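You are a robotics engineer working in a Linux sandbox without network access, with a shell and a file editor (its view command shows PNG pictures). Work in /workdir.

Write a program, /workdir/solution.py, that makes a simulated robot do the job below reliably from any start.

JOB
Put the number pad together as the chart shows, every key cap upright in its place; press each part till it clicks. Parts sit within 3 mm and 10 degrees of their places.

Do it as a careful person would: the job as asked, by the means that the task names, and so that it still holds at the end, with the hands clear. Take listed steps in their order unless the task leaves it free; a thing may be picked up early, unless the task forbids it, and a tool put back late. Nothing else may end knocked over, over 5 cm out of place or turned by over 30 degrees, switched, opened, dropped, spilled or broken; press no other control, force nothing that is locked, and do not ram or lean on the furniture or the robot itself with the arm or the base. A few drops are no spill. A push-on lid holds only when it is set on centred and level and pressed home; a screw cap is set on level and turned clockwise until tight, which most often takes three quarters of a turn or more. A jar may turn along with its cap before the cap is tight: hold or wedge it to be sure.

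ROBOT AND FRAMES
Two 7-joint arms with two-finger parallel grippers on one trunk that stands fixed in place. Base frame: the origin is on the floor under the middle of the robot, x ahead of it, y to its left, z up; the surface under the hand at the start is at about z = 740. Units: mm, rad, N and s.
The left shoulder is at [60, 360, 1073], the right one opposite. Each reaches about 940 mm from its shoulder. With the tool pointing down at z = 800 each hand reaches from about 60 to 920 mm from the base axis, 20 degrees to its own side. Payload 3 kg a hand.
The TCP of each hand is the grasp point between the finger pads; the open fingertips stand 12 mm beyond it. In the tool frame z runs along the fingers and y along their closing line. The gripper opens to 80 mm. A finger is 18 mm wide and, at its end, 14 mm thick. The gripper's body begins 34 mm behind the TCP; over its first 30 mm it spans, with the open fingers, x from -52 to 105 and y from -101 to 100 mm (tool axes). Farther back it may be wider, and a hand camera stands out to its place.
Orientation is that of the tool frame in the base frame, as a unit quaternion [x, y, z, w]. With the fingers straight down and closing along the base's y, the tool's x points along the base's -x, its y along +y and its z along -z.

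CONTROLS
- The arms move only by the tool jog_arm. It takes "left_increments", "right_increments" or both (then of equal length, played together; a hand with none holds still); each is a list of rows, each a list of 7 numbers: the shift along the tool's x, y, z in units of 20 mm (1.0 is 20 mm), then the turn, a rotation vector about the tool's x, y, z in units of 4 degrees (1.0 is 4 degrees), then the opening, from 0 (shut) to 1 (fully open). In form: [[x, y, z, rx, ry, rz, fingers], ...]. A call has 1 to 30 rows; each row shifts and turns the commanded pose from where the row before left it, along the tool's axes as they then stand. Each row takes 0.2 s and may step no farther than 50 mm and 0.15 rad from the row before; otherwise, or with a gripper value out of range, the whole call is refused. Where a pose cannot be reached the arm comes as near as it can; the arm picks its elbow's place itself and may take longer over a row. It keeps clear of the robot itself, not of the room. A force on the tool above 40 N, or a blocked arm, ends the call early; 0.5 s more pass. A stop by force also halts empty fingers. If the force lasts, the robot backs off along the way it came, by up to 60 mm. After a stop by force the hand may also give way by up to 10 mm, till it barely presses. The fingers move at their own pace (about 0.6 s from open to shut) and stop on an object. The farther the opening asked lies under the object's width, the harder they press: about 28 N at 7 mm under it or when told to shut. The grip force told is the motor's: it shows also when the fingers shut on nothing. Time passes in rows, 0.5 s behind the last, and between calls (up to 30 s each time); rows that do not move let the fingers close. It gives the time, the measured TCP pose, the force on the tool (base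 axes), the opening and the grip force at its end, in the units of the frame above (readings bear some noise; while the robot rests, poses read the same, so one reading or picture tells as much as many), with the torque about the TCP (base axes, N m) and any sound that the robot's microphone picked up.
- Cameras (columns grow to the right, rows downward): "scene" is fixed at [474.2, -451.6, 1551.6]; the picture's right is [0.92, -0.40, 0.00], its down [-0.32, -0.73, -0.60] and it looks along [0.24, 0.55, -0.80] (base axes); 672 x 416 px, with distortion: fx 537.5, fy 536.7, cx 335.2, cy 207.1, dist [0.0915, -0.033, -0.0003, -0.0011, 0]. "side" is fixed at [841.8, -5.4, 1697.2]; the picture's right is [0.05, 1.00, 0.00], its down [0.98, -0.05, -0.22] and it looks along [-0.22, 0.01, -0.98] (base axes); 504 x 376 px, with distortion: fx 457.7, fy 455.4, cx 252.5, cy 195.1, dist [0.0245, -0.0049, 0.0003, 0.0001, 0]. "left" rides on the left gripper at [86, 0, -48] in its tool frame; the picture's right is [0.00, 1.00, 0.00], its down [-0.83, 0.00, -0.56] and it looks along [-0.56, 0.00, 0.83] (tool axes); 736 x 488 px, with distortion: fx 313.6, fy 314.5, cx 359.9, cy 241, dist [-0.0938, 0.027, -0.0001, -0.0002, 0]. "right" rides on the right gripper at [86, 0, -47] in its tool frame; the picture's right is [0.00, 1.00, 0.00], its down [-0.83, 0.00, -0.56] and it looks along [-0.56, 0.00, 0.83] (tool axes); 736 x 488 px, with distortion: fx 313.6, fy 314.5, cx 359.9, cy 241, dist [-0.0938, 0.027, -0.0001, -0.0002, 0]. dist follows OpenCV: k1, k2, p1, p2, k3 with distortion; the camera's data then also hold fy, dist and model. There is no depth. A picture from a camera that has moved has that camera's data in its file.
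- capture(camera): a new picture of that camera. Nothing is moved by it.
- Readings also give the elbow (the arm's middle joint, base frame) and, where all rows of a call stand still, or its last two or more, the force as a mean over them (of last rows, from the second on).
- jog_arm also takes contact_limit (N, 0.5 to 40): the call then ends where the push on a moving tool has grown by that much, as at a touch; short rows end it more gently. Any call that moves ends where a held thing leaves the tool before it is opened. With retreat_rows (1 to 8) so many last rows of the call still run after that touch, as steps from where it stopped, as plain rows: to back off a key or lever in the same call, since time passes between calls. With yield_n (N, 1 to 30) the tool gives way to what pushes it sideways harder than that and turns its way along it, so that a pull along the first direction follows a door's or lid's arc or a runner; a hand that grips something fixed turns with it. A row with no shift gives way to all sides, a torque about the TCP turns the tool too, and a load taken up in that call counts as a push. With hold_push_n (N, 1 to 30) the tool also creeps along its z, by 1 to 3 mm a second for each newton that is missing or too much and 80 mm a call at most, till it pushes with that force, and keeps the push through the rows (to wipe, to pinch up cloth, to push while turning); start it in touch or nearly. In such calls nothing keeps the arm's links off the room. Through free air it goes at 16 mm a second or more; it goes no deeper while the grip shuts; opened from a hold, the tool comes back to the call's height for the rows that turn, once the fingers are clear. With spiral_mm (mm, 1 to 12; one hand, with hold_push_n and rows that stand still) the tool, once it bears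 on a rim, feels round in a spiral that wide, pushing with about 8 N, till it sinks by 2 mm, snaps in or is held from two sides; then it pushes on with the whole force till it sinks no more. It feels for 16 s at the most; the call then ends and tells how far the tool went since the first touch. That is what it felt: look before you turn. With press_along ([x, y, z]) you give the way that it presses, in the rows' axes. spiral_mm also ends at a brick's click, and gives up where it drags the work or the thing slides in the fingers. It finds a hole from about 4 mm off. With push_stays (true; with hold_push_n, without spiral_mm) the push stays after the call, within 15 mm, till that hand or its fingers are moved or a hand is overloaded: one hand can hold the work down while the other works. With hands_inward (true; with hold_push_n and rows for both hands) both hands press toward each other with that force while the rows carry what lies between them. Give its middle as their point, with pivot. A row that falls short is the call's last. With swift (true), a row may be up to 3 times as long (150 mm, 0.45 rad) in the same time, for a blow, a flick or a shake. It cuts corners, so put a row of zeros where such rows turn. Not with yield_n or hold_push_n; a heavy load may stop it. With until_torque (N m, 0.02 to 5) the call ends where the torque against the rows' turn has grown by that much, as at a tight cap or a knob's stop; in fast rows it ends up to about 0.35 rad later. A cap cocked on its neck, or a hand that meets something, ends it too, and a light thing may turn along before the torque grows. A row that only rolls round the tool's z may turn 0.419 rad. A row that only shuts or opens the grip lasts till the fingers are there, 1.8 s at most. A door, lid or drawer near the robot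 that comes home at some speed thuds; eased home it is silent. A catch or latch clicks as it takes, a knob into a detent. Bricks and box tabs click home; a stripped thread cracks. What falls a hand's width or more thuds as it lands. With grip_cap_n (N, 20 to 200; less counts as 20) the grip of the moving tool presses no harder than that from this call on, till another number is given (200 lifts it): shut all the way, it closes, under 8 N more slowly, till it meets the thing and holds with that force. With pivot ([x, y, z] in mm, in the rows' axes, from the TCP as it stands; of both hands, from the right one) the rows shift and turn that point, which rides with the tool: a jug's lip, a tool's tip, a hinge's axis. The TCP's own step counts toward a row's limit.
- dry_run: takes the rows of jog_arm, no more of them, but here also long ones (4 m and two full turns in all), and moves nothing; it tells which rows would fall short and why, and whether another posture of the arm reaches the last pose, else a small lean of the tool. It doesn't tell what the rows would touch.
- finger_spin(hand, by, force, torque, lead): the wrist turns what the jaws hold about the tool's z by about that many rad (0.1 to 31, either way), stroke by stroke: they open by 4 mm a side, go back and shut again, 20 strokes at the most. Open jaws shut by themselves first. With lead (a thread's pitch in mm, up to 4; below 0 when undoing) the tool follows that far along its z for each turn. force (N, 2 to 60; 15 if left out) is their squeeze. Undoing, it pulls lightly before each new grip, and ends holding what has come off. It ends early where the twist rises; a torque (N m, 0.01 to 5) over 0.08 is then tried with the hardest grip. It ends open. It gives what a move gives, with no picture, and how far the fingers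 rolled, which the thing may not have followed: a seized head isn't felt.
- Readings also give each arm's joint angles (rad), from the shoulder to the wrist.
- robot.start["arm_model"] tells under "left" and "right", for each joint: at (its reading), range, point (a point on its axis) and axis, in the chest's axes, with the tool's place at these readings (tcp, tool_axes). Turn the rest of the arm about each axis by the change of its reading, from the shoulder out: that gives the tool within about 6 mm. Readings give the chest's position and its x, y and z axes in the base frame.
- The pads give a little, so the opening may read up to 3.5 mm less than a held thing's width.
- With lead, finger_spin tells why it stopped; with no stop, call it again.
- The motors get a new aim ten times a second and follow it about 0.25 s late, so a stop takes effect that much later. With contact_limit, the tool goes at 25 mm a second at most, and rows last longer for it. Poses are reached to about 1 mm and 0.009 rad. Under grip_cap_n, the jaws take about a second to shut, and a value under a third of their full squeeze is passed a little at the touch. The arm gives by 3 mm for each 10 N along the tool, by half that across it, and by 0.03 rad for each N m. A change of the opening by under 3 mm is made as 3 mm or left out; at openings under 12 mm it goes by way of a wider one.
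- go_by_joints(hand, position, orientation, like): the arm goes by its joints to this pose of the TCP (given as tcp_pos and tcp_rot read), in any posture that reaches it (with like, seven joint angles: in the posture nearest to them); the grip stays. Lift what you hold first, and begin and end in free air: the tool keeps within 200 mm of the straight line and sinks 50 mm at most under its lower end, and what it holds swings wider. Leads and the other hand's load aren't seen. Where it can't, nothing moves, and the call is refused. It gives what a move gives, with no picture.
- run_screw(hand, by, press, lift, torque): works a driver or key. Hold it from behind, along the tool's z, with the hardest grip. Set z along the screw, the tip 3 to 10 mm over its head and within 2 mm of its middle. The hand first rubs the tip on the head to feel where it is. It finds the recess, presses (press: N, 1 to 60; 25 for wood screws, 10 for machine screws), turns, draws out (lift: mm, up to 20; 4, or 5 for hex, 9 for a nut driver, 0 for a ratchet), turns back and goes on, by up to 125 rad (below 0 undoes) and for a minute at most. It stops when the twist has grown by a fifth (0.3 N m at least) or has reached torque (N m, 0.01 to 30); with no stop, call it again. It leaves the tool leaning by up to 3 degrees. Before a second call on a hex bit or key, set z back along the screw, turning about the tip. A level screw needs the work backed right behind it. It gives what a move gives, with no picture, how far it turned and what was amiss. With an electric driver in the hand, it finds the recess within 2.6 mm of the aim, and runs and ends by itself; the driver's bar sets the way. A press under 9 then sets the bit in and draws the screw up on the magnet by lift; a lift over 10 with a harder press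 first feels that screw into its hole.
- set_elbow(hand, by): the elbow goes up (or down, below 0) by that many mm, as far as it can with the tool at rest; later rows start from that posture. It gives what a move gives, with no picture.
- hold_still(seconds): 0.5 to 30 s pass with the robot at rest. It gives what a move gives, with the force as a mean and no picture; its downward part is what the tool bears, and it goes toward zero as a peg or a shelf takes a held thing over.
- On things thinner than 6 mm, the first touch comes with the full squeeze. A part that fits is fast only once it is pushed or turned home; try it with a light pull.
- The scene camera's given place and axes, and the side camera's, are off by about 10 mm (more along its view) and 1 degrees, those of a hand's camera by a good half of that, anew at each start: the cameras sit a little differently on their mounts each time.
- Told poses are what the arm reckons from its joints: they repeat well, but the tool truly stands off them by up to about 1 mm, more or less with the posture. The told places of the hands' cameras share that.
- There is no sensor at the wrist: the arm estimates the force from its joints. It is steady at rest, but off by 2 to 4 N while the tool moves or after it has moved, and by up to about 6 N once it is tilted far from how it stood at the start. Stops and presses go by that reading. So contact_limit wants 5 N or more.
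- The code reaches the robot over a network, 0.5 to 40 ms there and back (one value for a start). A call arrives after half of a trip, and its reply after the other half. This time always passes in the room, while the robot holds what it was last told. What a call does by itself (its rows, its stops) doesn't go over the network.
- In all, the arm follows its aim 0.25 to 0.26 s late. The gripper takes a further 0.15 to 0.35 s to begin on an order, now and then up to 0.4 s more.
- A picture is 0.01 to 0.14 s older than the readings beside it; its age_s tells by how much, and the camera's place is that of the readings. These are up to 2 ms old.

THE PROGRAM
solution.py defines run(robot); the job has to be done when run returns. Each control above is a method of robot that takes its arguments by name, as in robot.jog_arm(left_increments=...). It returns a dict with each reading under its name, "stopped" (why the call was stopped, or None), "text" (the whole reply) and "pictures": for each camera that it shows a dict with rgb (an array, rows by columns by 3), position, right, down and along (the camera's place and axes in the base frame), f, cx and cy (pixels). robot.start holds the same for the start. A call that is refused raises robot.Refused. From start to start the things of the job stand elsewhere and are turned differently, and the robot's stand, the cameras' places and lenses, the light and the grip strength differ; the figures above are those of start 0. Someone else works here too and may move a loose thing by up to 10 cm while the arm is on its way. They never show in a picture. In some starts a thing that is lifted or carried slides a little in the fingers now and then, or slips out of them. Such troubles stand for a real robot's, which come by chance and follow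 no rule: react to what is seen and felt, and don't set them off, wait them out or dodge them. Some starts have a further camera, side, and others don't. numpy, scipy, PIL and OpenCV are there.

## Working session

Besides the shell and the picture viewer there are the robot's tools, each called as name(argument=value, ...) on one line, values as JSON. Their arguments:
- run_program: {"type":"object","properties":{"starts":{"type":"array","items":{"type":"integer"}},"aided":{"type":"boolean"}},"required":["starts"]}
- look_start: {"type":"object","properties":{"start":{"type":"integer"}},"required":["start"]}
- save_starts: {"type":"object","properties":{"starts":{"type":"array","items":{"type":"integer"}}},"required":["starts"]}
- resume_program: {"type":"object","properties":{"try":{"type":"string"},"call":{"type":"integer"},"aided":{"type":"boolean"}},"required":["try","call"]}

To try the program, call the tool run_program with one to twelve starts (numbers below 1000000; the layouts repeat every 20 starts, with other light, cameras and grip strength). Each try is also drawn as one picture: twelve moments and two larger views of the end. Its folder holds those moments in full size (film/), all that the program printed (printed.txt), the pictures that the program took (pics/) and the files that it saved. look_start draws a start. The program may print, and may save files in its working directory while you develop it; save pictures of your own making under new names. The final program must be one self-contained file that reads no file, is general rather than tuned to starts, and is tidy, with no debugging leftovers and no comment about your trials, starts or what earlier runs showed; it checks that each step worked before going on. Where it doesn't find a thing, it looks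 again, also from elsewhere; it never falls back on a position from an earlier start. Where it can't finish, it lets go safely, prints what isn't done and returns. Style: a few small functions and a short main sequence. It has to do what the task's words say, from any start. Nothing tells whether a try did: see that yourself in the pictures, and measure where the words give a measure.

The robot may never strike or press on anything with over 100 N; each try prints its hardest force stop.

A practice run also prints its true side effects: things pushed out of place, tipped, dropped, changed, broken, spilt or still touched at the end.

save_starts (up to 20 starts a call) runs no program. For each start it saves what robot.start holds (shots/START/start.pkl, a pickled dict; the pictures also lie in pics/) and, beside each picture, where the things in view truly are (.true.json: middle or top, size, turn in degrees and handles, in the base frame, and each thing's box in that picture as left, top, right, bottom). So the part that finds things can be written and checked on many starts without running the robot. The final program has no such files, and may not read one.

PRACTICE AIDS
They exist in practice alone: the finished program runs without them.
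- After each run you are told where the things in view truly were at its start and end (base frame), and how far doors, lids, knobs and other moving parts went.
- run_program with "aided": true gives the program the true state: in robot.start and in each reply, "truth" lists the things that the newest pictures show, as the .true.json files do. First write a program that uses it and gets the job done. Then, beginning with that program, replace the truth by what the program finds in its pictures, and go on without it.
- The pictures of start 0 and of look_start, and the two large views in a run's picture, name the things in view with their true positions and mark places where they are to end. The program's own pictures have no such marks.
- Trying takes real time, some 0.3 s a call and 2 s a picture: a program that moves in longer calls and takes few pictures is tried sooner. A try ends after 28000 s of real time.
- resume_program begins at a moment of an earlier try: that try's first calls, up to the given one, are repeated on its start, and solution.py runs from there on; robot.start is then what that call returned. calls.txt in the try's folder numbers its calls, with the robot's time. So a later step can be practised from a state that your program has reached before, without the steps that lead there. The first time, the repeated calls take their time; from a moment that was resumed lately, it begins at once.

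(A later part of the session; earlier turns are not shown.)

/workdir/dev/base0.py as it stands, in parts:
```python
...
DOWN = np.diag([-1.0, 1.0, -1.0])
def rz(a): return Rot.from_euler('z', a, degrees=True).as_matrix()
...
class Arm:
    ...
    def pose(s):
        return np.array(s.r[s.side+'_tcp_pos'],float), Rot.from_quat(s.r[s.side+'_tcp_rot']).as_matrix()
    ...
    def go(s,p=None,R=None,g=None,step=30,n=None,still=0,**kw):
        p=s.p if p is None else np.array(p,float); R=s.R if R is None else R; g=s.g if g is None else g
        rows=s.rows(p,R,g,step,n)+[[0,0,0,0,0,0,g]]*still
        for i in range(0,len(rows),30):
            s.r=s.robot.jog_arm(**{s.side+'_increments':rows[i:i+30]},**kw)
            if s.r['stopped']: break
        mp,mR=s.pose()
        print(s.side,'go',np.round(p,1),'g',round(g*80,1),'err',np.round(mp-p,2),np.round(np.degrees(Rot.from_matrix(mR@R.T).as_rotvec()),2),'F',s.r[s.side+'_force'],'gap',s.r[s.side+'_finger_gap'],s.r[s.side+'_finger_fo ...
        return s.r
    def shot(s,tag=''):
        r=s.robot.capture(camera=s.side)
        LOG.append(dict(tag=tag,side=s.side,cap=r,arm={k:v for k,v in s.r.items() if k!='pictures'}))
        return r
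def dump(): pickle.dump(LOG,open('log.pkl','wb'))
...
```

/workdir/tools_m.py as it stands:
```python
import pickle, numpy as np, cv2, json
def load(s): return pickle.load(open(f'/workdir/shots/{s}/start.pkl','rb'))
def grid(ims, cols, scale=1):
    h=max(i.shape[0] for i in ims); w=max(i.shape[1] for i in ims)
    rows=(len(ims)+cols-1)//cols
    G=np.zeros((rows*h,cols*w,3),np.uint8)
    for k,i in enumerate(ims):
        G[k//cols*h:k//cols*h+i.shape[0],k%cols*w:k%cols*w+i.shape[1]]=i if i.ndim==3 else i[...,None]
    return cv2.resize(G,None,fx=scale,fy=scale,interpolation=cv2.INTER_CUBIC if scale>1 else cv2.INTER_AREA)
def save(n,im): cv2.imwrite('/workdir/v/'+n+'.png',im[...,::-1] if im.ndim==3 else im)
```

run_program(starts=[0], aided=true)

```text
start 0: the program ran to its end; ended at 44 s after 49 calls; force stops 1, the hardest at 144 N; side effects: none; picture: runs/005_start0/film.png
truly, at the start (base frame, mm): penlight cell middle [849.0, 135.0, 757.0], turned -90.0 degrees; cell cover middle [849.0, -135.0, 755.0], turned -86.0 degrees; key cap middle [672.0, 168.0, 755.0], turned -92.0 degrees; key cap middle [789.0, -157.0, 755.0], turned -68.0 degrees; key cap middle [674.0, 222.0, 755.0], turned -68.0 degrees; key cap middle [787.0, 226.0, 755.0], turned -85.0 degrees; key cap middle [728.0, 113.0, 755.0], turned -89.0 degrees; key cap middle [734.0, -100.0, 755.0], turned 6.0 degrees; key cap middle [673.0, 110.0, 755.0], turned -101.0 degrees; key cap middle [729.0, 227.0, 755.0], turned -82.0 degrees; key cap middle [730.0, 169.0, 755.0], turned -112.0 degrees; key cap middle [729.0, -216.0, 755.0], turned -10.0 degrees; key cap middle [673.0, -216.0, 755.0], turned -75.0 degrees; key cap middle [790.0, -215.0, 755.0], turned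 -108.0 degrees; key cap middle [731.0, -157.0, 755.0], turned -74.0 degrees; wide key cap middle [790.0, 111.0, 755.0], turned -109.0 degrees
truly, at the end (base frame, mm): penlight cell middle [849.0, 135.0, 757.0], turned -90.0 degrees; cell cover middle [849.0, -135.0, 755.0], turned -86.0 degrees; key cap middle [672.0, 168.0, 755.0], turned -92.0 degrees; key cap middle [789.0, -157.0, 755.0], turned -68.0 degrees; key cap middle [674.0, 222.0, 755.0], turned -68.0 degrees; key cap middle [787.0, 226.0, 755.0], turned -85.0 degrees; key cap middle [728.0, 113.0, 755.0], turned -90.0 degrees; key cap middle [734.0, -100.0, 755.0], turned 6.0 degrees; key cap middle [673.0, 110.0, 755.0], turned -101.0 degrees; key cap middle [729.0, 227.0, 755.0], turned -82.0 degrees; key cap middle [730.0, 169.0, 755.0], turned -112.0 degrees; key cap middle [729.0, -216.0, 755.0], turned -10.0 degrees; key cap middle [673.0, -216.0, 755.0], turned -75.0 degrees; key cap middle [790.0, -215.0, 755.0], turned -108.0 degrees; key cap middle [731.0, -157.0, 755.0], turned -74.0 degrees; wide key cap middle [790.0, 111.0, 755.0], turned -109.0 degrees
1  0.  ] F [0.0, 0.5, 0.6] gap 0.0 21.6 t 25.6  ['stops so far: 1, the hardest at 144 N']
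left go [748.4  32.1 791. ] g 0 err [1.5 0.2 4.5] [ 0.   -0.11  0.  ] F [-0.4, -0.4, 0.7] gap 0.0 22.0 t 26.7  ['stops so far: 1, the hardest at 144 N']
left go [748.4  32.1 790. ] g 0 err [1.7 0.2 4.7] [ 0.   -0.11  0.  ] F [-0.3, -0.6, 1.3] gap 0.0 22.4 t 27.8  ['stops so far: 1, the hardest at 144 N']
left go [748.4  32.1 789. ] g 0 err [1.8 0.1 4.5] [ 0.   -0.11  0.  ] F [0.2, 0.9, -0.8] gap 0.0 21.9 t 28.9  ['stops so far: 1, the hardest at 144 N']
left go [748.4  32.1 788. ] g 0 err [1.5 0.2 4.6] [ 0.   -0.11  0.  ] F [-0.2, 0.1, -0.6] gap 0.0 22.0 t 30.1  ['stops so far: 1, the hardest at 144 N']
left go [748.4  32.1 787. ] g 0 err [1.5 0.1 4.5] [ 0.   -0.11  0.  ] F [-0.2, 0.8, 0.2] gap 0.0 21.9 t 31.2  ['stops so far: 1, the hardest at 144 N']
left go [748.4  32.1 786. ] g 0 err [1.7 0.2 4.3] [0. 0. 0.] F [0.1, 0.3, 1.4] gap 0.0 22.0 t 32.3  ['stops so far: 1, the hardest at 144 N']
left go [748.4  32.1 785. ] g 0 err [1.7 0.1 4.3] [ 0.   -0.11  0.  ] F [-0.5, -0.6, 2.1] gap 0.0 21.7 t 33.5  ['stops so far: 1, the hardest at 144 N']
left go [748.4  32.1 784. ] g 0 err [1.9 0.  4.5] [ 0.   -0.11  0.  ] F [0.0, 0.4, 0.3] gap 0.0 22.8 t 34.6  ['stops so far: 1, the hardest at 144 N']
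left go [748.4  32.1 783. ] g 0 err [1.7 0.3 4.3] [ 0.   -0.11  0.  ] F [0.4, 0.1, 1.7] gap 0.0 21.8 t 35.7  ['stops so far: 1, the hardest at 144 N']
left go [748.4  32.1 782. ] g 0 err [1.9 0.3 4.6] [ 0.   -0.11  0.  ] F [1.4, 0.3, 2.0] gap 0.0 22.1 t 36.8  ['stops so far: 1, the hardest at 144 N']
left go [748.4  32.1 781. ] g 0 err [1.9 0.2 5.4] [ 0.   -0.11  0.  ] F [0.7, 0.2, 3.9] gap 0.0 21.8 t 38.0  ['stops so far: 1, the hardest at 144 N']
left go [748.4  32.1 780. ] g 0 err [1.9 0.2 6.4] [ 0.   -0.11  0.  ] F [-0.4, 0.8, 6.3] gap 0.0 21.8 t 39.1  ['stops so far: 1, the hardest at 144 N']
left go [748.4  32.1 779. ] g 0 err [1.9 0.2 7.4] [ 0.   -0.11  0.  ] F [-1.3, 1.3, 7.8] gap 0.0 21.6 t 40.2  ['stops so far: 1, the hardest at 144 N']
left go [748.4  32.1 779. ] g 24.0 err [1.7 0.3 7.4] [0. 0. 0.] F [0.3, 0.1, 1.5] gap 24.0 0.2 t 42.0  ['stops so far: 1, the hardest at 144 N']
left go [748.4  32.1 809. ] g 24.0 err [1.4 0.4 3.7] [0. 0. 0.] F [0.7, -0.3, -1.7] gap 24.0 0.0 t 42.7  ['stops so far: 1, the hardest at 144 N']
left go [718.4  32.1 809. ] g 80 err [1.5 0.8 4.8] [-0.11 -0.11  0.11] F [0.9, 0.5, 0.0] gap 80.0 0.0 t 44.0  ['stops so far: 1, the hardest at 144 N']
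```

```bash
cd /workdir; cut -c1-500 runs/005_start0/printed.txt | head -22; python3 -c "
from tools_m import *
L=pickle.load(open('runs/005_start0/log.pkl','rb'))
ims=[e['cap']['pictures'][e['side']]['rgb'] for e in L]
save('b',grid([i[200:,220:520] for i in ims[:8]],4,1.5))
"
```

```text
left go [650.  60. 790.] g 0 err [ 0.3 -0.3 -0.7] [ 0.   -0.11  0.  ] F [-0.4, 0.0, -0.6] gap 0.0 21.4 t 3.1  []
left go [650.  60. 768.] g 0 err [ 0.5 -0.8  0.2] [-0.11 -0.23  0.  ] F [-0.2, -0.1, 0.6] gap 0.0 21.7 t 3.8  []
left go [650.  60. 767.] g 0 err [ 0.1 -0.5 -0.4] [-0.11 -0.11  0.  ] F [0.5, -0.6, 0.3] gap 0.0 21.3 t 5.0  []
left go [650.  60. 766.] g 0 err [ 0.1 -0.5 -0.2] [-0.11 -0.11  0.  ] F [-0.3, -1.4, 0.2] gap 0.0 22.0 t 6.1  []
left go [650.  60. 765.] g 0 err [ 0.1 -0.8 -0.3] [-0.11 -0.11  0.  ] F [0.3, 0.0, 1.7] gap 0.0 22.1 t 7.2  []
left go [650.  60. 764.] g 0 err [ 0.  -0.8 -0.1] [-0.11 -0.11  0.  ] F [-0.7, 0.3, 0.2] gap 0.0 22.1 t 8.3  []
left go [650.  60. 763.] g 0 err [ 0.1 -0.7 -0.3] [-0.11 -0.11  0.  ] F [0.3, 0.2, 0.6] gap 0.0 21.8 t 9.4  []
left go [650.  60. 762.] g 0 err [-0.1 -0.8  0.1] [ 0.   -0.11  0.  ] F [-1.0, -1.1, 0.6] gap 0.0 21.9 t 10.6  []
left go [650.  60. 761.] g 0 err [-0.1 -0.8  1.1] [ 0.   -0.11  0.11] F [-1.4, -0.8, 2.5] gap 0.0 22.0 t 11.7  []
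left go [650.  60. 760.] g 0 err [-0.1 -0.8  2.1] [ 0.   -0.11  0.11] F [-2.3, -0.4, 4.5] gap 0.0 22.0 t 12.8  []
left go [650.  60. 759.] g 0 err [-0.1 -0.8  3.1] [ 0.   -0.11  0.  ] F [-3.2, 0.2, 6.4] gap 0.0 22.0 t 13.9  []
left go [650.  60. 800.] g 32.0 err [ 0.1 -0.3 -0.6] [0.   0.   0.11] F [-0.3, 0.9, -0.7] gap 32.0 0.1 t 15.3  []
left go [727.5 112.3 800. ] g 32.0 err [-0.3 -0.1 -0.1] [-0.11  0.    0.  ] F [-1.5, -0.2, -1.0] gap 32.0 0.0 t 16.6  []
left go [727.5 112.3 767.5] g 32.0 err [ 0.3 -0.1 -0.2] [0. 0. 0.] F [-0.9, 1.3, -0.1] gap 32.0 0.0 t 17.8  []
left go [727.5 112.3 767.5] g 0 err [1.1 0.2 4.9] [0. 0. 0.] F [0.6, 1.2, 2.5] gap 0.0 21.8 t 19.2 stopped in row 2 (left hand): the force on the tool passed its limit at 144 N (the readings are from after the stop); the commanded pose is now the measured one ['stops so far: 1, the hardest at 144 N', 'stopped in row 2 (left hand): the force on the tool passed its limit at 144 N (the readings are from after the stop); the commanded pose is now the measured one']
left go [727.5 112.3 805. ] g 0 err [1.2 0.7 4.4] [ 0.   -0.11  0.  ] F [1.0, -0.3, -1.3] gap 0.0 22.2 t 20.1  ['stops so far: 1, the hardest at 144 N']
left go [748.4  32.1 805. ] g 0 err [1.8 0.8 4.5] [0.11 0.   0.11] F [-1.1, 1.1, -0.6] gap 0.0 22.0 t 21.2  ['stops so far: 1, the hardest at 144 N']
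left go [748.4  32.1 795. ] g 0 err [1.5 0.  4.8] [0. 0. 0.] F [-1.0, 1.0, -0.3] gap 0.0 21.8 t 22.2  ['stops so far: 1, the hardest at 144 N']
left go [748.4  32.1 794. ] g 0 err [1.3 0.  4.5] [ 0.   -0.11  0.  ] F [-1.0, 0.7, 0.8] gap 0.0 22.0 t 23.3  ['stops so far: 1, the hardest at 144 N']
left go [748.4  32.1 793. ] g 0 err [ 1.4 -0.2  4.6] [ 0.   -0.11  0.  ] F [-0.9, 0.7, 1.2] gap 0.0 21.7 t 24.4  ['stops so far: 1, the hardest at 144 N']
left go [748.4  32.1 792. ] g 0 err [1.5 0.  4.6] [ 0.   -0.11  0.  ] F [0.0, 0.5, 0.6] gap 0.0 21.6 t 25.6  ['stops so far: 1, the hardest at 144 N']
left go [748.4  32.1 791. ] g 0 err [1.5 0.2 4.5] [ 0.   -0.11  0.  ] F [-0.4, -0.4, 0.7] gap 0.0 22.0 t 26.7  ['stops so far: 1, the hardest at 144 N']
```

View /workdir/v/b.png

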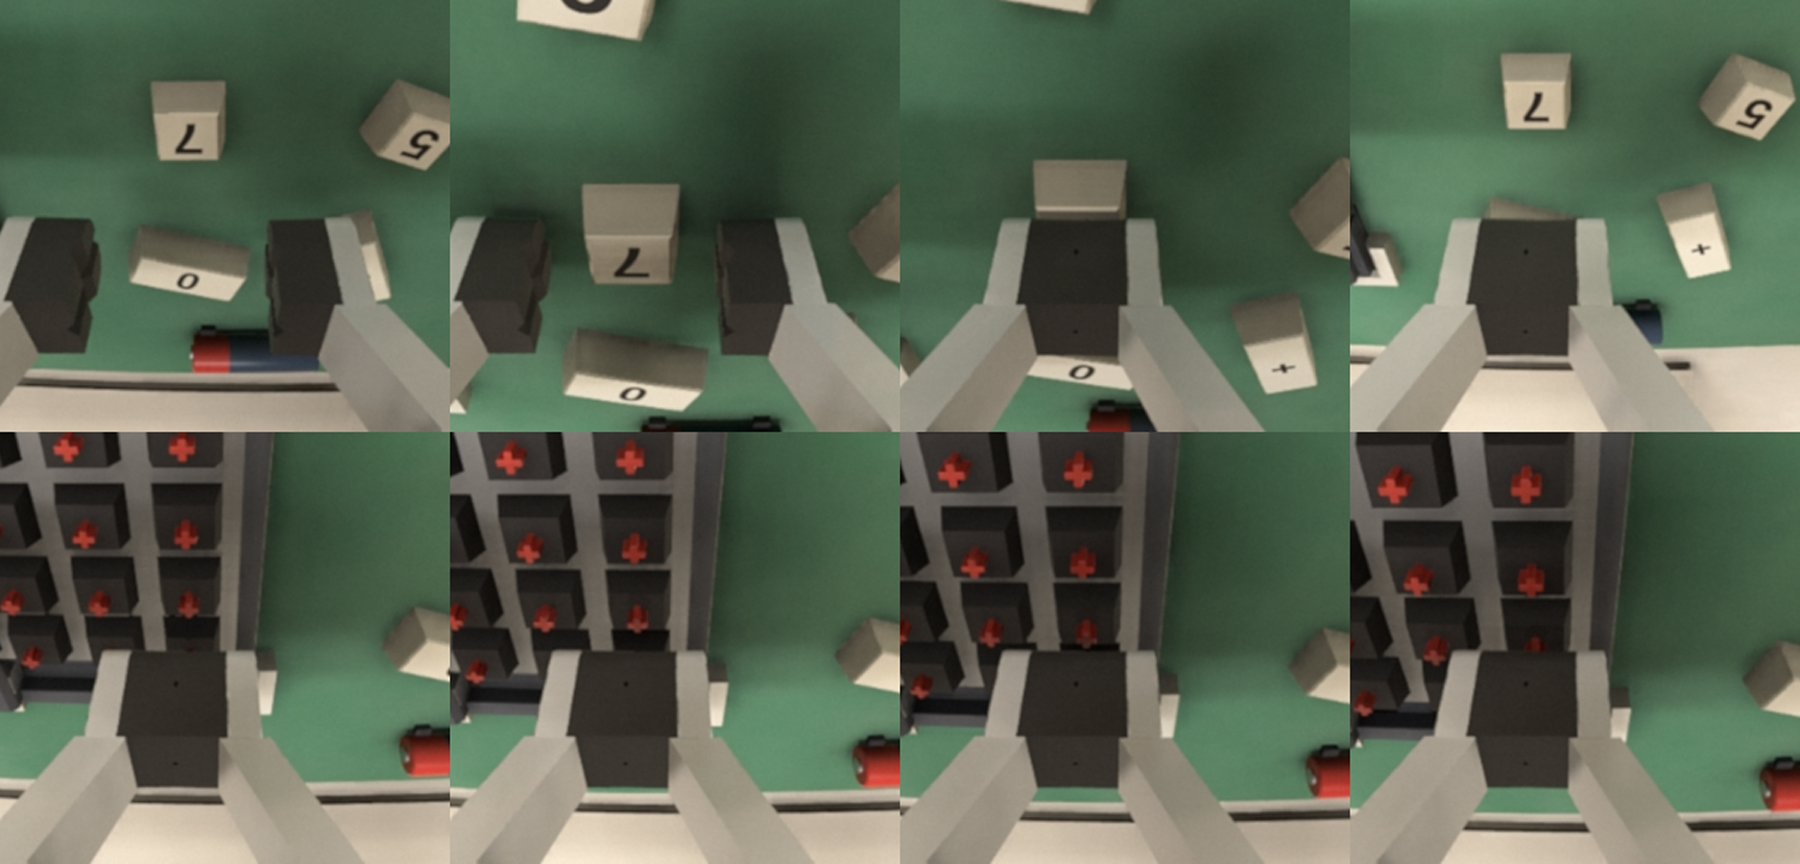

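```bash
cd /workdir; python3 - <<'E'
s=open('dev/base0.py').read()
s=s.replace("        mp,mR=s.pose()\n","        mp,mR=s.pose()\n        if s.r['stopped'] and 'commanded pose is now' in s.r['stopped']: s.p,s.R=mp,mR\n")
s=s.replace("('left','right','chest','time')","('left','right','chest','time','stop')")
open('dev/base0.py','w').write(s)
E
cat dev/base0.py > solution.py; cat >> solution.py <<'E'
def run(robot):
    L=Arm(robot,'left')
    for (x,y,yaw),depth,mode in [((728,113,-89),9,'step'),((672,168,-92),6.5,'step'),((673,110,-101),4.5,'step'),((729,227,-82),3,'step'),((730,169,-112),4.5,'cap'),((674,222,-68),3,'cap'),((787,226,-85),6.5,'cap')]:
        print('---',depth,mode)
        c=np.array([x-0.3,y-0.5,0])
        L.go(c+[0,0,800],rz(yaw+90)@DOWN,g=0.3)
        L.go(c+[0,0,772-depth],still=1)
        if mode=='step':
            for g in (21,18,15,12,9):
                r=L.go(g=g/80,n=1,still=2)
                if r['stopped']: break
        else:
            L.go(g=0,n=1,still=5,grip_cap_n=20)
        L.shot('grip')
        L.go(c+[0,0,790],still=2); L.shot('lift')
        L.go(c+[0,0,772.5-depth],still=1)
        L.go(g=0.3,n=1,still=1)
        L.go(c+[0,0,800])
    dump()
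E
```

```text
(no output)
```

run_program(starts=[0], aided=true)

```text
start 0: the program ran to its end; ended at 76 s after 75 calls; force stops 3, the hardest at 65 N; side effects: none; picture: runs/006_start0/film.png
truly, at the start (base frame, mm): penlight cell middle [849.0, 135.0, 757.0], turned -90.0 degrees; cell cover middle [849.0, -135.0, 755.0], turned -86.0 degrees; key cap middle [672.0, 168.0, 755.0], turned -92.0 degrees; key cap middle [789.0, -157.0, 755.0], turned -68.0 degrees; key cap middle [674.0, 222.0, 755.0], turned -68.0 degrees; key cap middle [787.0, 226.0, 755.0], turned -85.0 degrees; key cap middle [728.0, 113.0, 755.0], turned -89.0 degrees; key cap middle [734.0, -100.0, 755.0], turned 6.0 degrees; key cap middle [673.0, 110.0, 755.0], turned -101.0 degrees; key cap middle [729.0, 227.0, 755.0], turned -82.0 degrees; key cap middle [730.0, 169.0, 755.0], turned -112.0 degrees; key cap middle [729.0, -216.0, 755.0], turned -10.0 degrees; key cap middle [673.0, -216.0, 755.0], turned -75.0 degrees; key cap middle [790.0, -215.0, 755.0], turned -108.0 degrees; key cap middle [731.0, -157.0, 755.0], turned -74.0 degrees; wide key cap middle [790.0, 111.0, 755.0], turned -109.0 degrees
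truly, at the end (base frame, mm): penlight cell middle [849.0, 135.0, 757.0], turned -90.0 degrees; cell cover middle [849.0, -135.0, 755.0], turned -86.0 degrees; key cap middle [671.0, 168.0, 755.0], turned -92.0 degrees; key cap middle [789.0, -157.0, 755.0], turned -68.0 degrees; key cap middle [674.0, 222.0, 755.0], turned -68.0 degrees; key cap middle [850.0, 202.0, 755.0], turned -93.0 degrees; key cap middle [728.0, 113.0, 755.0], turned -89.0 degrees; key cap middle [734.0, -100.0, 755.0], turned 6.0 degrees; key cap middle [672.0, 112.0, 755.0], turned -101.0 degrees; key cap middle [729.0, 228.0, 755.0], turned -82.0 degrees; key cap middle [730.0, 169.0, 755.0], turned -112.0 degrees; key cap middle [729.0, -216.0, 755.0], turned -10.0 degrees; key cap middle [673.0, -216.0, 755.0], turned -75.0 degrees; key cap middle [790.0, -215.0, 755.0], turned -108.0 degrees; key cap middle [731.0, -157.0, 755.0], turned -74.0 degrees; wide key cap middle [790.0, 111.0, 755.0], turned -109.0 degrees
 2.8] gap 14.3 16.6 t 52.7  []
left go [729.7 168.5 790. ] g 0 err [-0.6 -0.6  0. ] [ 0.    0.   -0.15] F [-0.4, -0.8, -2.5] gap 8.4 0.1 t 53.4 stopped in row 2 (left hand): the held thing left the tool; the commanded pose is now the measured one []
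left go [729.7 168.5 768. ] g 0 err [-0.9  0.2  4.5] [ 0.07  0.34 -0.  ] F [-0.9, -0.8, 2.3] gap 0.8 0.0 t 54.4 stopped in row 2 (left hand): the force on the tool passed its limit at 63 N (the readings are from after the stop); the commanded pose is now the measured one []
left go [728.8 168.7 772.5] g 24.0 err [0. 0. 0.] [0. 0. 0.] F [-1.1, 0.8, 1.2] gap 23.8 0.0 t 55.9  []
left go [729.7 168.5 800. ] g 24.0 err [-0.5 -0.1 -1.1] [ 0.13  0.09 -0.  ] F [1.1, 0.3, -0.8] gap 23.8 0.1 t 56.6  []
--- 3 cap
left go [673.7 221.5 800. ] g 24.0 err [-0.9 -1.1  0.2] [ 0.07 -0.34  0.15] F [0.1, 1.0, 0.0] gap 23.8 0.1 t 58.5  []
left go [673.7 221.5 769. ] g 24.0 err [-0.7 -0.3 -0.1] [ 0.16 -0.2   0.15] F [-0.5, -0.4, 0.3] gap 23.8 0.1 t 59.7  []
left go [673.7 221.5 769. ] g 0 err [0.4 0.3 3.3] [ 0.02 -0.11  0.26] F [-0.7, 0.8, 0.0] gap 0.0 21.6 t 61.6 stopped in row 4 (left hand): the held thing left the tool; the commanded pose is now the measured one []
left go [673.7 221.5 790. ] g 0 err [ 0.1  0.2 -0.2] [ 0.02 -0.11  0.  ] F [-0.3, -0.5, -0.3] gap 0.0 22.3 t 62.7  []
left go [673.7 221.5 769.5] g 0 err [-0.2  0.4  2.7] [ 0.02 -0.11  0.  ] F [-2.2, 0.3, 9.1] gap 0.0 21.4 t 63.6  []
left go [673.7 221.5 769.5] g 24.0 err [-0.3  0.4  2.7] [-0.11 -0.02 -0.  ] F [0.2, 0.0, 2.1] gap 24.0 0.0 t 65.4  []
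left go [673.7 221.5 800. ] g 24.0 err [-0.5  0.7 -0.3] [ 0.02 -0.11  0.  ] F [1.9, 0.5, -0.8] gap 24.0 0.1 t 66.3  []
--- 6.5 cap
left go [786.7 225.5 800. ] g 24.0 err [-0.2  0.3 -0.4] [0.1  0.23 0.04] F [-0.6, 0.4, -0.8] gap 24.0 0.0 t 67.8  []
left go [786.7 225.5 765.5] g 24.0 err [ 0.   0.6 -0.1] [0.1  0.23 0.04] F [-0.8, 0.8, -0.1] gap 24.0 0.1 t 69.0  []
left go [786.7 225.5 765.5] g 0 err [ 0.3  0.  -0.1] [0.11 0.12 0.04] F [0.2, -0.2, -1.4] gap 0.0 16.5 t 71.5  []
left go [786.7 225.5 790. ] g 0 err [ 0.1  0.3 -0.2] [0.11 0.12 0.04] F [0.0, -0.1, -0.4] gap 0.0 16.6 t 72.6  []
left go [786.7 225.5 766. ] g 0 err [ 0.1  0.3 -0.4] [0.11 0.12 0.04] F [0.2, 0.4, 0.0] gap 0.0 16.6 t 73.6  []
left go [786.7 225.5 766. ] g 24.0 err [ 0.1  0.3 -0.4] [0.11 0.12 0.04] F [0.2, 0.4, -0.1] gap 24.0 0.1 t 74.9  []
left go [786.7 225.5 800. ] g 24.0 err [-0.1  0.1 -0.8] [0.11 0.12 0.04] F [0.2, 0.9, -0.9] gap 24.0 0.1 t 75.8  []
```

```bash
cd /workdir; cut -c1-230 runs/006_start0/printed.txt | head -52; python3 -c "
from tools_m import *
L=pickle.load(open('runs/006_start0/log.pkl','rb'))
ims=[e['cap']['pictures'][e['side']]['rgb'] for e in L]
save('b',grid([(255*(i[280:440,270:470]/255.)**0.6).astype(np.uint8) for i in ims],4,2.3))
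"
```

```text
--- 9 step
left go [727.7 112.5 800. ] g 24.0 err [0.5 0.3 1.2] [-0.    0.11 -0.08] F [-1.2, 0.9, 0.1] gap 23.8 0.1 t 2.9  []
left go [727.7 112.5 763. ] g 24.0 err [-0.2  0.4  0.3] [-0.11 -0.   -0.08] F [0.4, -1.0, 0.4] gap 23.8 0.0 t 4.1  []
left go [727.7 112.5 763. ] g 21.0 err [-0.2  0.4  0.4] [-0.11 -0.   -0.08] F [0.4, -1.1, 0.4] gap 20.8 0.0 t 5.2  []
left go [727.7 112.5 763. ] g 18.0 err [-0.2  0.4  0.4] [-0.11 -0.   -0.08] F [0.4, -1.1, 0.4] gap 17.8 0.0 t 6.8  []
left go [727.7 112.5 763. ] g 15.0 err [0.2 0.5 1.4] [-0.11 -0.   -0.08] F [-0.9, 0.3, 2.9] gap 16.4 17.9 t 7.9  []
left go [727.7 112.5 763. ] g 12.0 err [0.2 0.5 1.4] [-0.11 -0.   -0.08] F [-1.3, 0.6, 3.9] gap 16.4 17.6 t 9.0  []
left go [727.7 112.5 763. ] g 9.0 err [0.3 0.5 1.4] [-0.11 -0.   -0.08] F [-0.7, 0.4, 4.0] gap 16.4 17.3 t 10.2  []
left go [727.7 112.5 790. ] g 9.0 err [-0.3  0.4  0.5] [-0.11 -0.   -0.08] F [-0.6, 0.2, -0.8] gap 16.4 17.5 t 11.3  []
left go [727.7 112.5 763.5] g 9.0 err [-0.3  0.2  0.2] [-0.11 -0.   -0.08] F [-0.3, 0.7, 0.0] gap 16.6 18.9 t 12.2  []
left go [727.7 112.5 763.5] g 24.0 err [-0.1  0.2  0.2] [-0.11 -0.   -0.08] F [-0.1, 0.6, -0.2] gap 23.6 0.2 t 13.4  []
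left go [727.7 112.5 800. ] g 24.0 err [-0.4  0.6 -0.2] [-0.11 -0.   -0.08] F [-0.1, 0.2, -1.3] gap 23.6 0.0 t 14.3  []
--- 6.5 step
left go [671.7 167.5 800. ] g 24.0 err [-0.8 -0.2  0.2] [-0.   -0.11 -0.06] F [0.1, -0.2, -0.2] gap 23.6 0.0 t 15.4  []
left go [671.7 167.5 765.5] g 24.0 err [ 0.  -0.2  0.6] [0.12 0.11 0.05] F [-0.7, -0.7, -0.5] gap 23.6 0.1 t 16.5  []
left go [671.7 167.5 765.5] g 21.0 err [ 0.  -0.2  0.6] [0.12 0.11 0.05] F [-0.8, -0.7, -0.4] gap 20.6 0.0 t 17.6  []
left go [671.7 167.5 765.5] g 18.0 err [ 0.  -0.2  0.6] [0.12 0.11 0.05] F [-0.8, -0.8, -0.4] gap 17.6 0.1 t 18.8  []
left go [671.7 167.5 765.5] g 15.0 err [0.3 0.1 3. ] [ 0.11 -0.    0.05] F [-0.4, -1.5, 0.3] gap 14.6 28.4 t 20.4 stopped in row 3 (left hand): the held thing left the tool; the commanded pose is now the measured one []
left go [671.7 167.5 790. ] g 15.0 err [ 0.1  0.2 -0.2] [0. 0. 0.] F [-0.8, -0.1, -0.1] gap 14.6 28.4 t 21.6  []
left go [671.7 167.5 766. ] g 15.0 err [0.8 0.3 1.4] [-0.11  0.    0.  ] F [-2.2, 1.6, 4.7] gap 15.0 27.6 t 22.5  []
left go [671.7 167.5 766. ] g 24.0 err [-0.3  0.  -0.2] [-0.11  0.    0.  ] F [0.3, 0.9, -0.1] gap 24.0 0.1 t 23.6  []
left go [671.7 167.5 800. ] g 24.0 err [ 0.  -0.4 -0.1] [-0.11  0.    0.  ] F [0.2, -0.2, -2.4] gap 24.0 0.0 t 24.6  []
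--- 4.5 step
left go [672.7 109.5 800. ] g 24.0 err [ 0.1  0.  -0.8] [ 0.13  0.1  -0.02] F [-2.1, 1.1, 1.1] gap 24.0 0.0 t 25.5  []
left go [672.7 109.5 767.5] g 24.0 err [ 0.5 -0.1 -0.3] [-0.1   0.13 -0.02] F [-0.3, 0.0, 1.3] gap 24.0 0.1 t 26.6  []
left go [672.7 109.5 767.5] g 21.0 err [ 0.6 -0.1 -0.2] [-0.11  0.01 -0.02] F [-0.2, 0.0, 1.2] gap 21.0 0.0 t 27.7  []
left go [672.7 109.5 767.5] g 18.0 err [ 0.6 -0.1 -0.2] [-0.11  0.01 -0.02] F [-0.3, 0.0, 1.1] gap 18.0 0.2 t 28.8  []
left go [672.7 109.5 767.5] g 15.0 err [ 1.3 -0.3  2.5] [ 0.    0.   -0.02] F [0.4, -0.1, 0.2] gap 14.6 13.0 t 30.5 stopped in row 3 (left hand): the held thing left the tool; the commanded pose is now the measured one []
left go [672.7 109.5 790. ] g 15.0 err [-0.5  0.2 -1.4] [-0.14 -0.22  0.  ] F [0.4, 1.6, -1.9] gap 15.1 0.0 t 32.1  []
left go [672.7 109.5 768. ] g 15.0 err [-0.6 -0.1  4.4] [-0.14 -0.22  0.  ] F [-0.8, 0.2, 3.6] gap 15.0 0.1 t 33.1 stopped in row 2 (left hand): the force on the tool passed its limit at 65 N (the readings are from after the stop)
left go [672.1 109.4 772.4] g 24.0 err [0. 0. 0.] [0. 0. 0.] F [-0.6, -0.6, 0.5] gap 24.0 0.1 t 34.4  []
left go [672.7 109.5 800. ] g 24.0 err [ 0.1  0.1 -0.5] [0. 0. 0.] F [-0.5, 0.1, 0.1] gap 24.0 0.0 t 35.3  []
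--- 3 step
left go [728.7 226.5 800. ] g 24.0 err [0.6 0.2 0.5] [-0.15  0.45  0.15] F [-1.1, 0.0, -0.2] gap 24.0 0.1 t 36.8  []
left go [728.7 226.5 769. ] g 24.0 err [0.  0.5 0.3] [-0.02  0.34  0.15] F [0.0, 0.2, -0.6] gap 24.0 0.0 t 37.9  []
left go [728.7 226.5 769. ] g 21.0 err [0.  0.5 0.4] [-0.02  0.34  0.15] F [0.0, 0.0, -0.8] gap 21.0 0.0 t 39.0  []
left go [728.7 226.5 769. ] g 18.0 err [0.  0.5 0. ] [-0.02  0.34  0.15] F [0.3, 0.1, -0.4] gap 18.0 0.0 t 40.2  []
left go [728.7 226.5 769. ] g 15.0 err [0.7 0.8 2.1] [-0.02  0.23  0.15] F [-0.2, 0.1, 2.1] gap 14.3 10.5 t 41.3  []
left go [728.7 226.5 769. ] g 12.0 err [0.7 0.9 2.6] [0.   0.   0.26] F [0.2, 0.3, 4.9] gap 13.9 15.0 t 42.6  []
left go [728.7 226.5 769. ] g 9.0 err [0.7 0.9 2.6] [0.   0.   0.26] F [0.3, 0.2, 4.8] gap 13.9 15.5 t 43.7  []
left go [728.7 226.5 790. ] g 9.0 err [ 0.4  0.2 -0.1] [0.11 0.12 0.26] F [-1.0, 0.1, -0.5] gap 4.7 0.1 t 44.7 stopped in row 2 (left hand): the held thing left the tool; the commanded pose is now the measured one []
left go [728.7 226.5 769.5] g 9.0 err [0.1 0.5 3.1] [ 0.09  0.35 -0.11] F [-1.3, 0.7, 2.0] gap 9.2 0.0 t 45.7 stopped in row 2 (left hand): the force on the tool passed its limit at 57 N (the readings are from after the stop); the
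left go [728.8 227.  772.6] g 24.0 err [ 0.   0.  -0.1] [0. 0. 0.] F [-1.2, 0.2, 0.2] gap 24.2 0.0 t 47.0  []
left go [728.7 226.5 800. ] g 24.0 err [-1.3 -0.3 -0.7] [0. 0. 0.] F [0.9, 0.3, 0.0] gap 24.2 0.0 t 47.7  []
--- 4.5 cap
left go [729.7 168.5 800. ] g 24.0 err [-0.1 -0.2  0.1] [ 0.23 -0.04 -0.26] F [0.0, 0.2, 0.7] gap 24.2 0.1 t 49.3  []
left go [729.7 168.5 767.5] g 24.0 err [0.  0.1 0. ] [ 0.25  0.07 -0.26] F [-0.1, -0.7, 0.2] gap 24.2 0.1 t 50.4  []
left go [729.7 168.5 767.5] g 0 err [0.8 0.2 2.7] [-0.18 -0.32 -0.15] F [0.1, 0.7, 2.8] gap 14.3 16.6 t 52.7  []
left go [729.7 168.5 790. ] g 0 err [-0.6 -0.6  0. ] [ 0.    0.   -0.15] F [-0.4, -0.8, -2.5] gap 8.4 0.1 t 53.4 stopped in row 2 (left hand): the held thing left the tool; the commanded pose is now the measured one []
left go [729.7 168.5 768. ] g 0 err [-0.9  0.2  4.5] [ 0.07  0.34 -0.  ] F [-0.9, -0.8, 2.3] gap 0.8 0.0 t 54.4 stopped in row 2 (left hand): the force on the tool passed its limit at 63 N (the readings are from after the stop); t
left go [728.8 168.7 772.5] g 24.0 err [0. 0. 0.] [0. 0. 0.] F [-1.1, 0.8, 1.2] gap 23.8 0.0 t 55.9  []
left go [729.7 168.5 800. ] g 24.0 err [-0.5 -0.1 -1.1] [ 0.13  0.09 -0.  ] F [1.1, 0.3, -0.8] gap 23.8 0.1 t 56.6  []
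```

View /workdir/v/b.png

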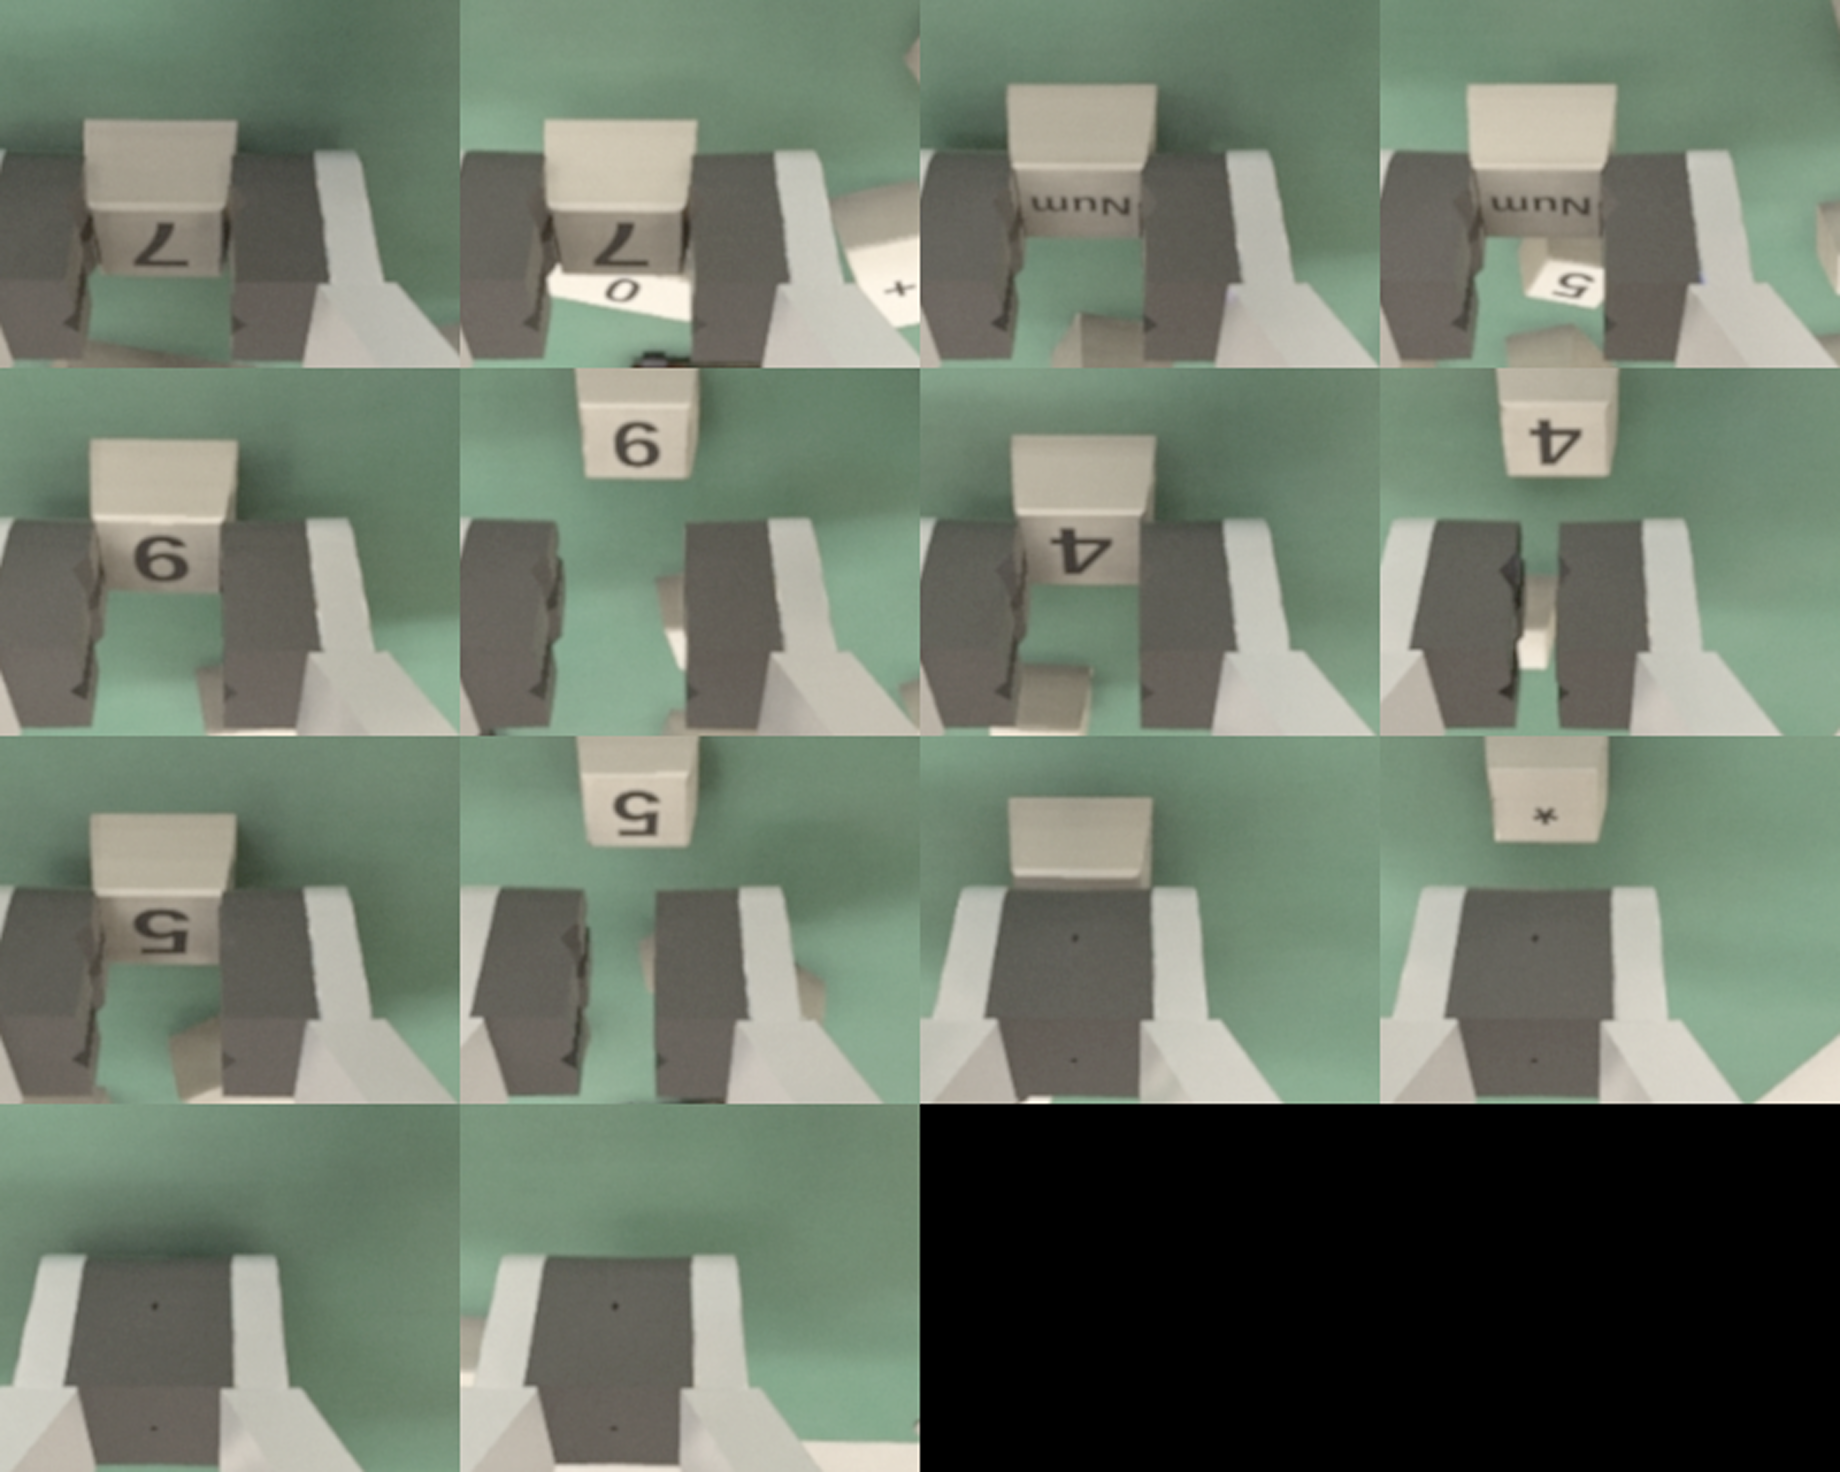

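```bash
cd /workdir; cat >> dev/base0.py <<'E'
def truth(r,near):
    t=min(r['truth'],key=lambda t:np.hypot(t['centre'][0]-near[0],t['centre'][1]-near[1]))
    print('   TRUTH',t)
def stem(row,col): return np.array([729.32+(2-row)*19.05,3.59+(1.5-col)*19.05,0])
E
cat dev/base0.py > solution.py; cat >> solution.py <<'E'
def run(robot):
    L=Arm(robot,'left')
    for (x,y,yaw),depth,s in [((728,113,-89),9,stem(1,0)),((730,169,-112),7.5,stem(2,1))]:
        print('---',depth)
        c=np.array([x-0.3,y-0.5,0])
        L.go(c+[0,0,800],rz(yaw+90)@DOWN,g=0.3,grip_cap_n=20)
        L.go(c+[0,0,772-depth],still=1)
        L.go(g=0,n=1,still=5)
        L.go(c+[0,0,805],still=2); L.shot('lift')
        L.go(s+[0,0,805],DOWN)
        L.go(s+[0,0,793],still=1); truth(L.shot('over'),s)
        for i in range(14):
            r=L.go(L.p+[0,0,-1],still=1)
            if r['left_force'][2]>5: break
        truth(L.shot('lower'),s)
        L.go(g=0.3,n=1,still=1); truth(L.shot('open'),s)
        L.go(s+[0,0,810]); truth(L.shot('up'),s)
        L.go(g=0,still=2)
        L.go(s+[0,0,797]);
        for i in range(22):
            r=L.go(L.p+[0,0,-1],still=1)
            if r['left_force'][2]>28: break
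        L.go(s+[0,0,810],g=0); L.go(g=1); truth(L.shot('up'),s)
    dump()
E
```

```text
(no output)
```

run_program(starts=[0], aided=true)

```text
start 0: the program ran to its end; ended at 92 s after 99 calls; force stops 0; side effects: none; picture: runs/007_start0/film.png
truly, at the start (base frame, mm): penlight cell middle [849.0, 135.0, 757.0], turned -90.0 degrees; cell cover middle [849.0, -135.0, 755.0], turned -86.0 degrees; key cap middle [672.0, 168.0, 755.0], turned -92.0 degrees; key cap middle [789.0, -157.0, 755.0], turned -68.0 degrees; key cap middle [674.0, 222.0, 755.0], turned -68.0 degrees; key cap middle [787.0, 226.0, 755.0], turned -85.0 degrees; key cap middle [728.0, 113.0, 755.0], turned -89.0 degrees; key cap middle [734.0, -100.0, 755.0], turned 6.0 degrees; key cap middle [673.0, 110.0, 755.0], turned -101.0 degrees; key cap middle [729.0, 227.0, 755.0], turned -82.0 degrees; key cap middle [730.0, 169.0, 755.0], turned -112.0 degrees; key cap middle [729.0, -216.0, 755.0], turned -10.0 degrees; key cap middle [673.0, -216.0, 755.0], turned -75.0 degrees; key cap middle [790.0, -215.0, 755.0], turned -108.0 degrees; key cap middle [731.0, -157.0, 755.0], turned -74.0 degrees; wide key cap middle [790.0, 111.0, 755.0], turned -109.0 degrees
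truly, at the end (base frame, mm): penlight cell middle [849.0, 135.0, 757.0], turned -90.0 degrees; cell cover middle [849.0, -135.0, 755.0], turned -86.0 degrees; key cap middle [672.0, 168.0, 755.0], turned -92.0 degrees; key cap middle [790.0, -157.0, 755.0], turned -68.0 degrees; key cap middle [674.0, 222.0, 755.0], turned -68.0 degrees; key cap middle [787.0, 226.0, 755.0], turned -85.0 degrees; key cap middle [750.0, 32.0, 777.0], turned -90.0 degrees; key cap middle [734.0, -100.0, 755.0], turned 6.0 degrees; key cap middle [673.0, 110.0, 755.0], turned -101.0 degrees; key cap middle [730.0, 227.0, 755.0], turned -82.0 degrees; key cap middle [731.0, 169.0, 755.0], turned -112.0 degrees; key cap middle [729.0, -216.0, 755.0], turned -10.0 degrees; key cap middle [673.0, -216.0, 755.0], turned -75.0 degrees; key cap middle [791.0, -215.0, 755.0], turned -108.0 degrees; key cap middle [731.0, -157.0, 755.0], turned -74.0 degrees; wide key cap middle [790.0, 111.0, 755.0], turned -109.0 degrees
 0 err [-0.12 -0.71  0.4 ] [ 0.   -0.11  0.  ] F [0.4, -1.6, 0.2] gap 0.0 9.8 t 74.1  []
left go [729.3  13.1 791. ] g 0 err [-0.22 -0.42  0.2 ] [ 0.   -0.11  0.  ] F [-0.5, -1.6, 1.6] gap 0.0 9.8 t 75.0  []
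left go [729.3  13.1 790. ] g 0 err [-0.12 -0.62  0.3 ] [ 0.   -0.11  0.  ] F [0.2, -1.2, 1.9] gap 0.0 9.8 t 75.9  []
left go [729.3  13.1 789. ] g 0 err [-0.22 -0.71  0.4 ] [ 0.   -0.11  0.  ] F [-0.1, 0.0, -0.8] gap 0.0 10.0 t 76.8  []
left go [729.3  13.1 788. ] g 0 err [-0.12 -0.52  0.4 ] [ 0.   -0.11  0.  ] F [-1.8, 0.7, -1.3] gap 0.0 10.0 t 77.7  []
left go [729.3  13.1 787. ] g 0 err [-0.12 -0.71  0.3 ] [ 0.   -0.11  0.  ] F [-0.5, -1.1, 0.2] gap 0.0 10.2 t 78.7  []
left go [729.3  13.1 786. ] g 0 err [-0.02 -0.71  0.3 ] [ 0.   -0.11  0.  ] F [0.1, -0.8, 0.0] gap 0.0 9.8 t 79.6  []
left go [729.3  13.1 785. ] g 0 err [ 0.08 -0.81  1.2 ] [ 0.   -0.11  0.  ] F [-0.3, -0.3, 1.9] gap 0.0 10.2 t 80.5  []
left go [729.3  13.1 784. ] g 0 err [ 0.08 -0.81  2.2 ] [ 0.   -0.23  0.  ] F [-1.4, 0.3, 4.2] gap 0.0 9.9 t 81.4  []
left go [729.3  13.1 783. ] g 0 err [ 0.08 -0.81  3.2 ] [ 0.   -0.23  0.  ] F [-2.4, 0.7, 6.0] gap 0.0 9.9 t 82.3  []
left go [729.3  13.1 782. ] g 0 err [ 0.08 -0.81  4.2 ] [ 0.   -0.23  0.  ] F [-3.3, 1.2, 7.7] gap 0.0 9.3 t 83.2  []
left go [729.3  13.1 781. ] g 0 err [ 0.08 -0.81  5.2 ] [ 0.   -0.23  0.  ] F [-4.3, 1.7, 9.5] gap 0.0 9.7 t 84.2  []
left go [729.3  13.1 780. ] g 0 err [ 0.08 -0.81  6.2 ] [-0.11 -0.23 -0.11] F [-5.6, 0.7, 11.2] gap 0.0 9.8 t 85.1  []
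left go [729.3  13.1 779. ] g 0 err [ 0.08 -0.81  7.2 ] [ 0.   -0.23  0.  ] F [-6.2, 2.7, 13.0] gap 0.0 9.2 t 86.0  []
left go [729.3  13.1 778. ] g 0 err [ 0.18 -0.81  8.2 ] [-0.11 -0.23 -0.11] F [-7.6, 1.8, 14.7] gap 0.0 10.0 t 86.9  []
left go [729.3  13.1 777. ] g 0 err [ 0.18 -0.92  9.2 ] [-0.11 -0.23 -0.11] F [-8.6, 2.3, 16.5] gap 0.0 10.1 t 87.8  []
left go [729.3  13.1 776. ] g 0 err [ 0.18 -0.92 10.1 ] [-0.11 -0.34 -0.11] F [-9.4, 3.0, 18.3] gap 0.0 10.0 t 88.8  []
left go [729.3  13.1 775. ] g 0 err [ 0.18 -0.92 11.1 ] [-0.11 -0.34  0.  ] F [-10.3, 3.3, 20.0] gap 0.0 9.9 t 89.7  []
left go [729.3  13.1 810. ] g 0 err [-0.32 -0.42 -0.1 ] [ 0.   -0.11  0.  ] F [-1.7, -0.1, -1.2] gap 0.0 10.3 t 90.8  []
left go [729.3  13.1 810. ] g 80 err [-0.32 -0.52  0.  ] [ 0.   -0.11 -0.11] F [-1.6, 0.1, -1.3] gap 79.9 0.1 t 92.1  []
   TRUTH {'name': 'key cap', 'centre': [750.0, 32.0, 777.0], 'size': [18.0, 18.0, 10.0], 'yaw': -90.0, 'tilt': 0, 'foot_top_z': [772.0, 782.0]}
```

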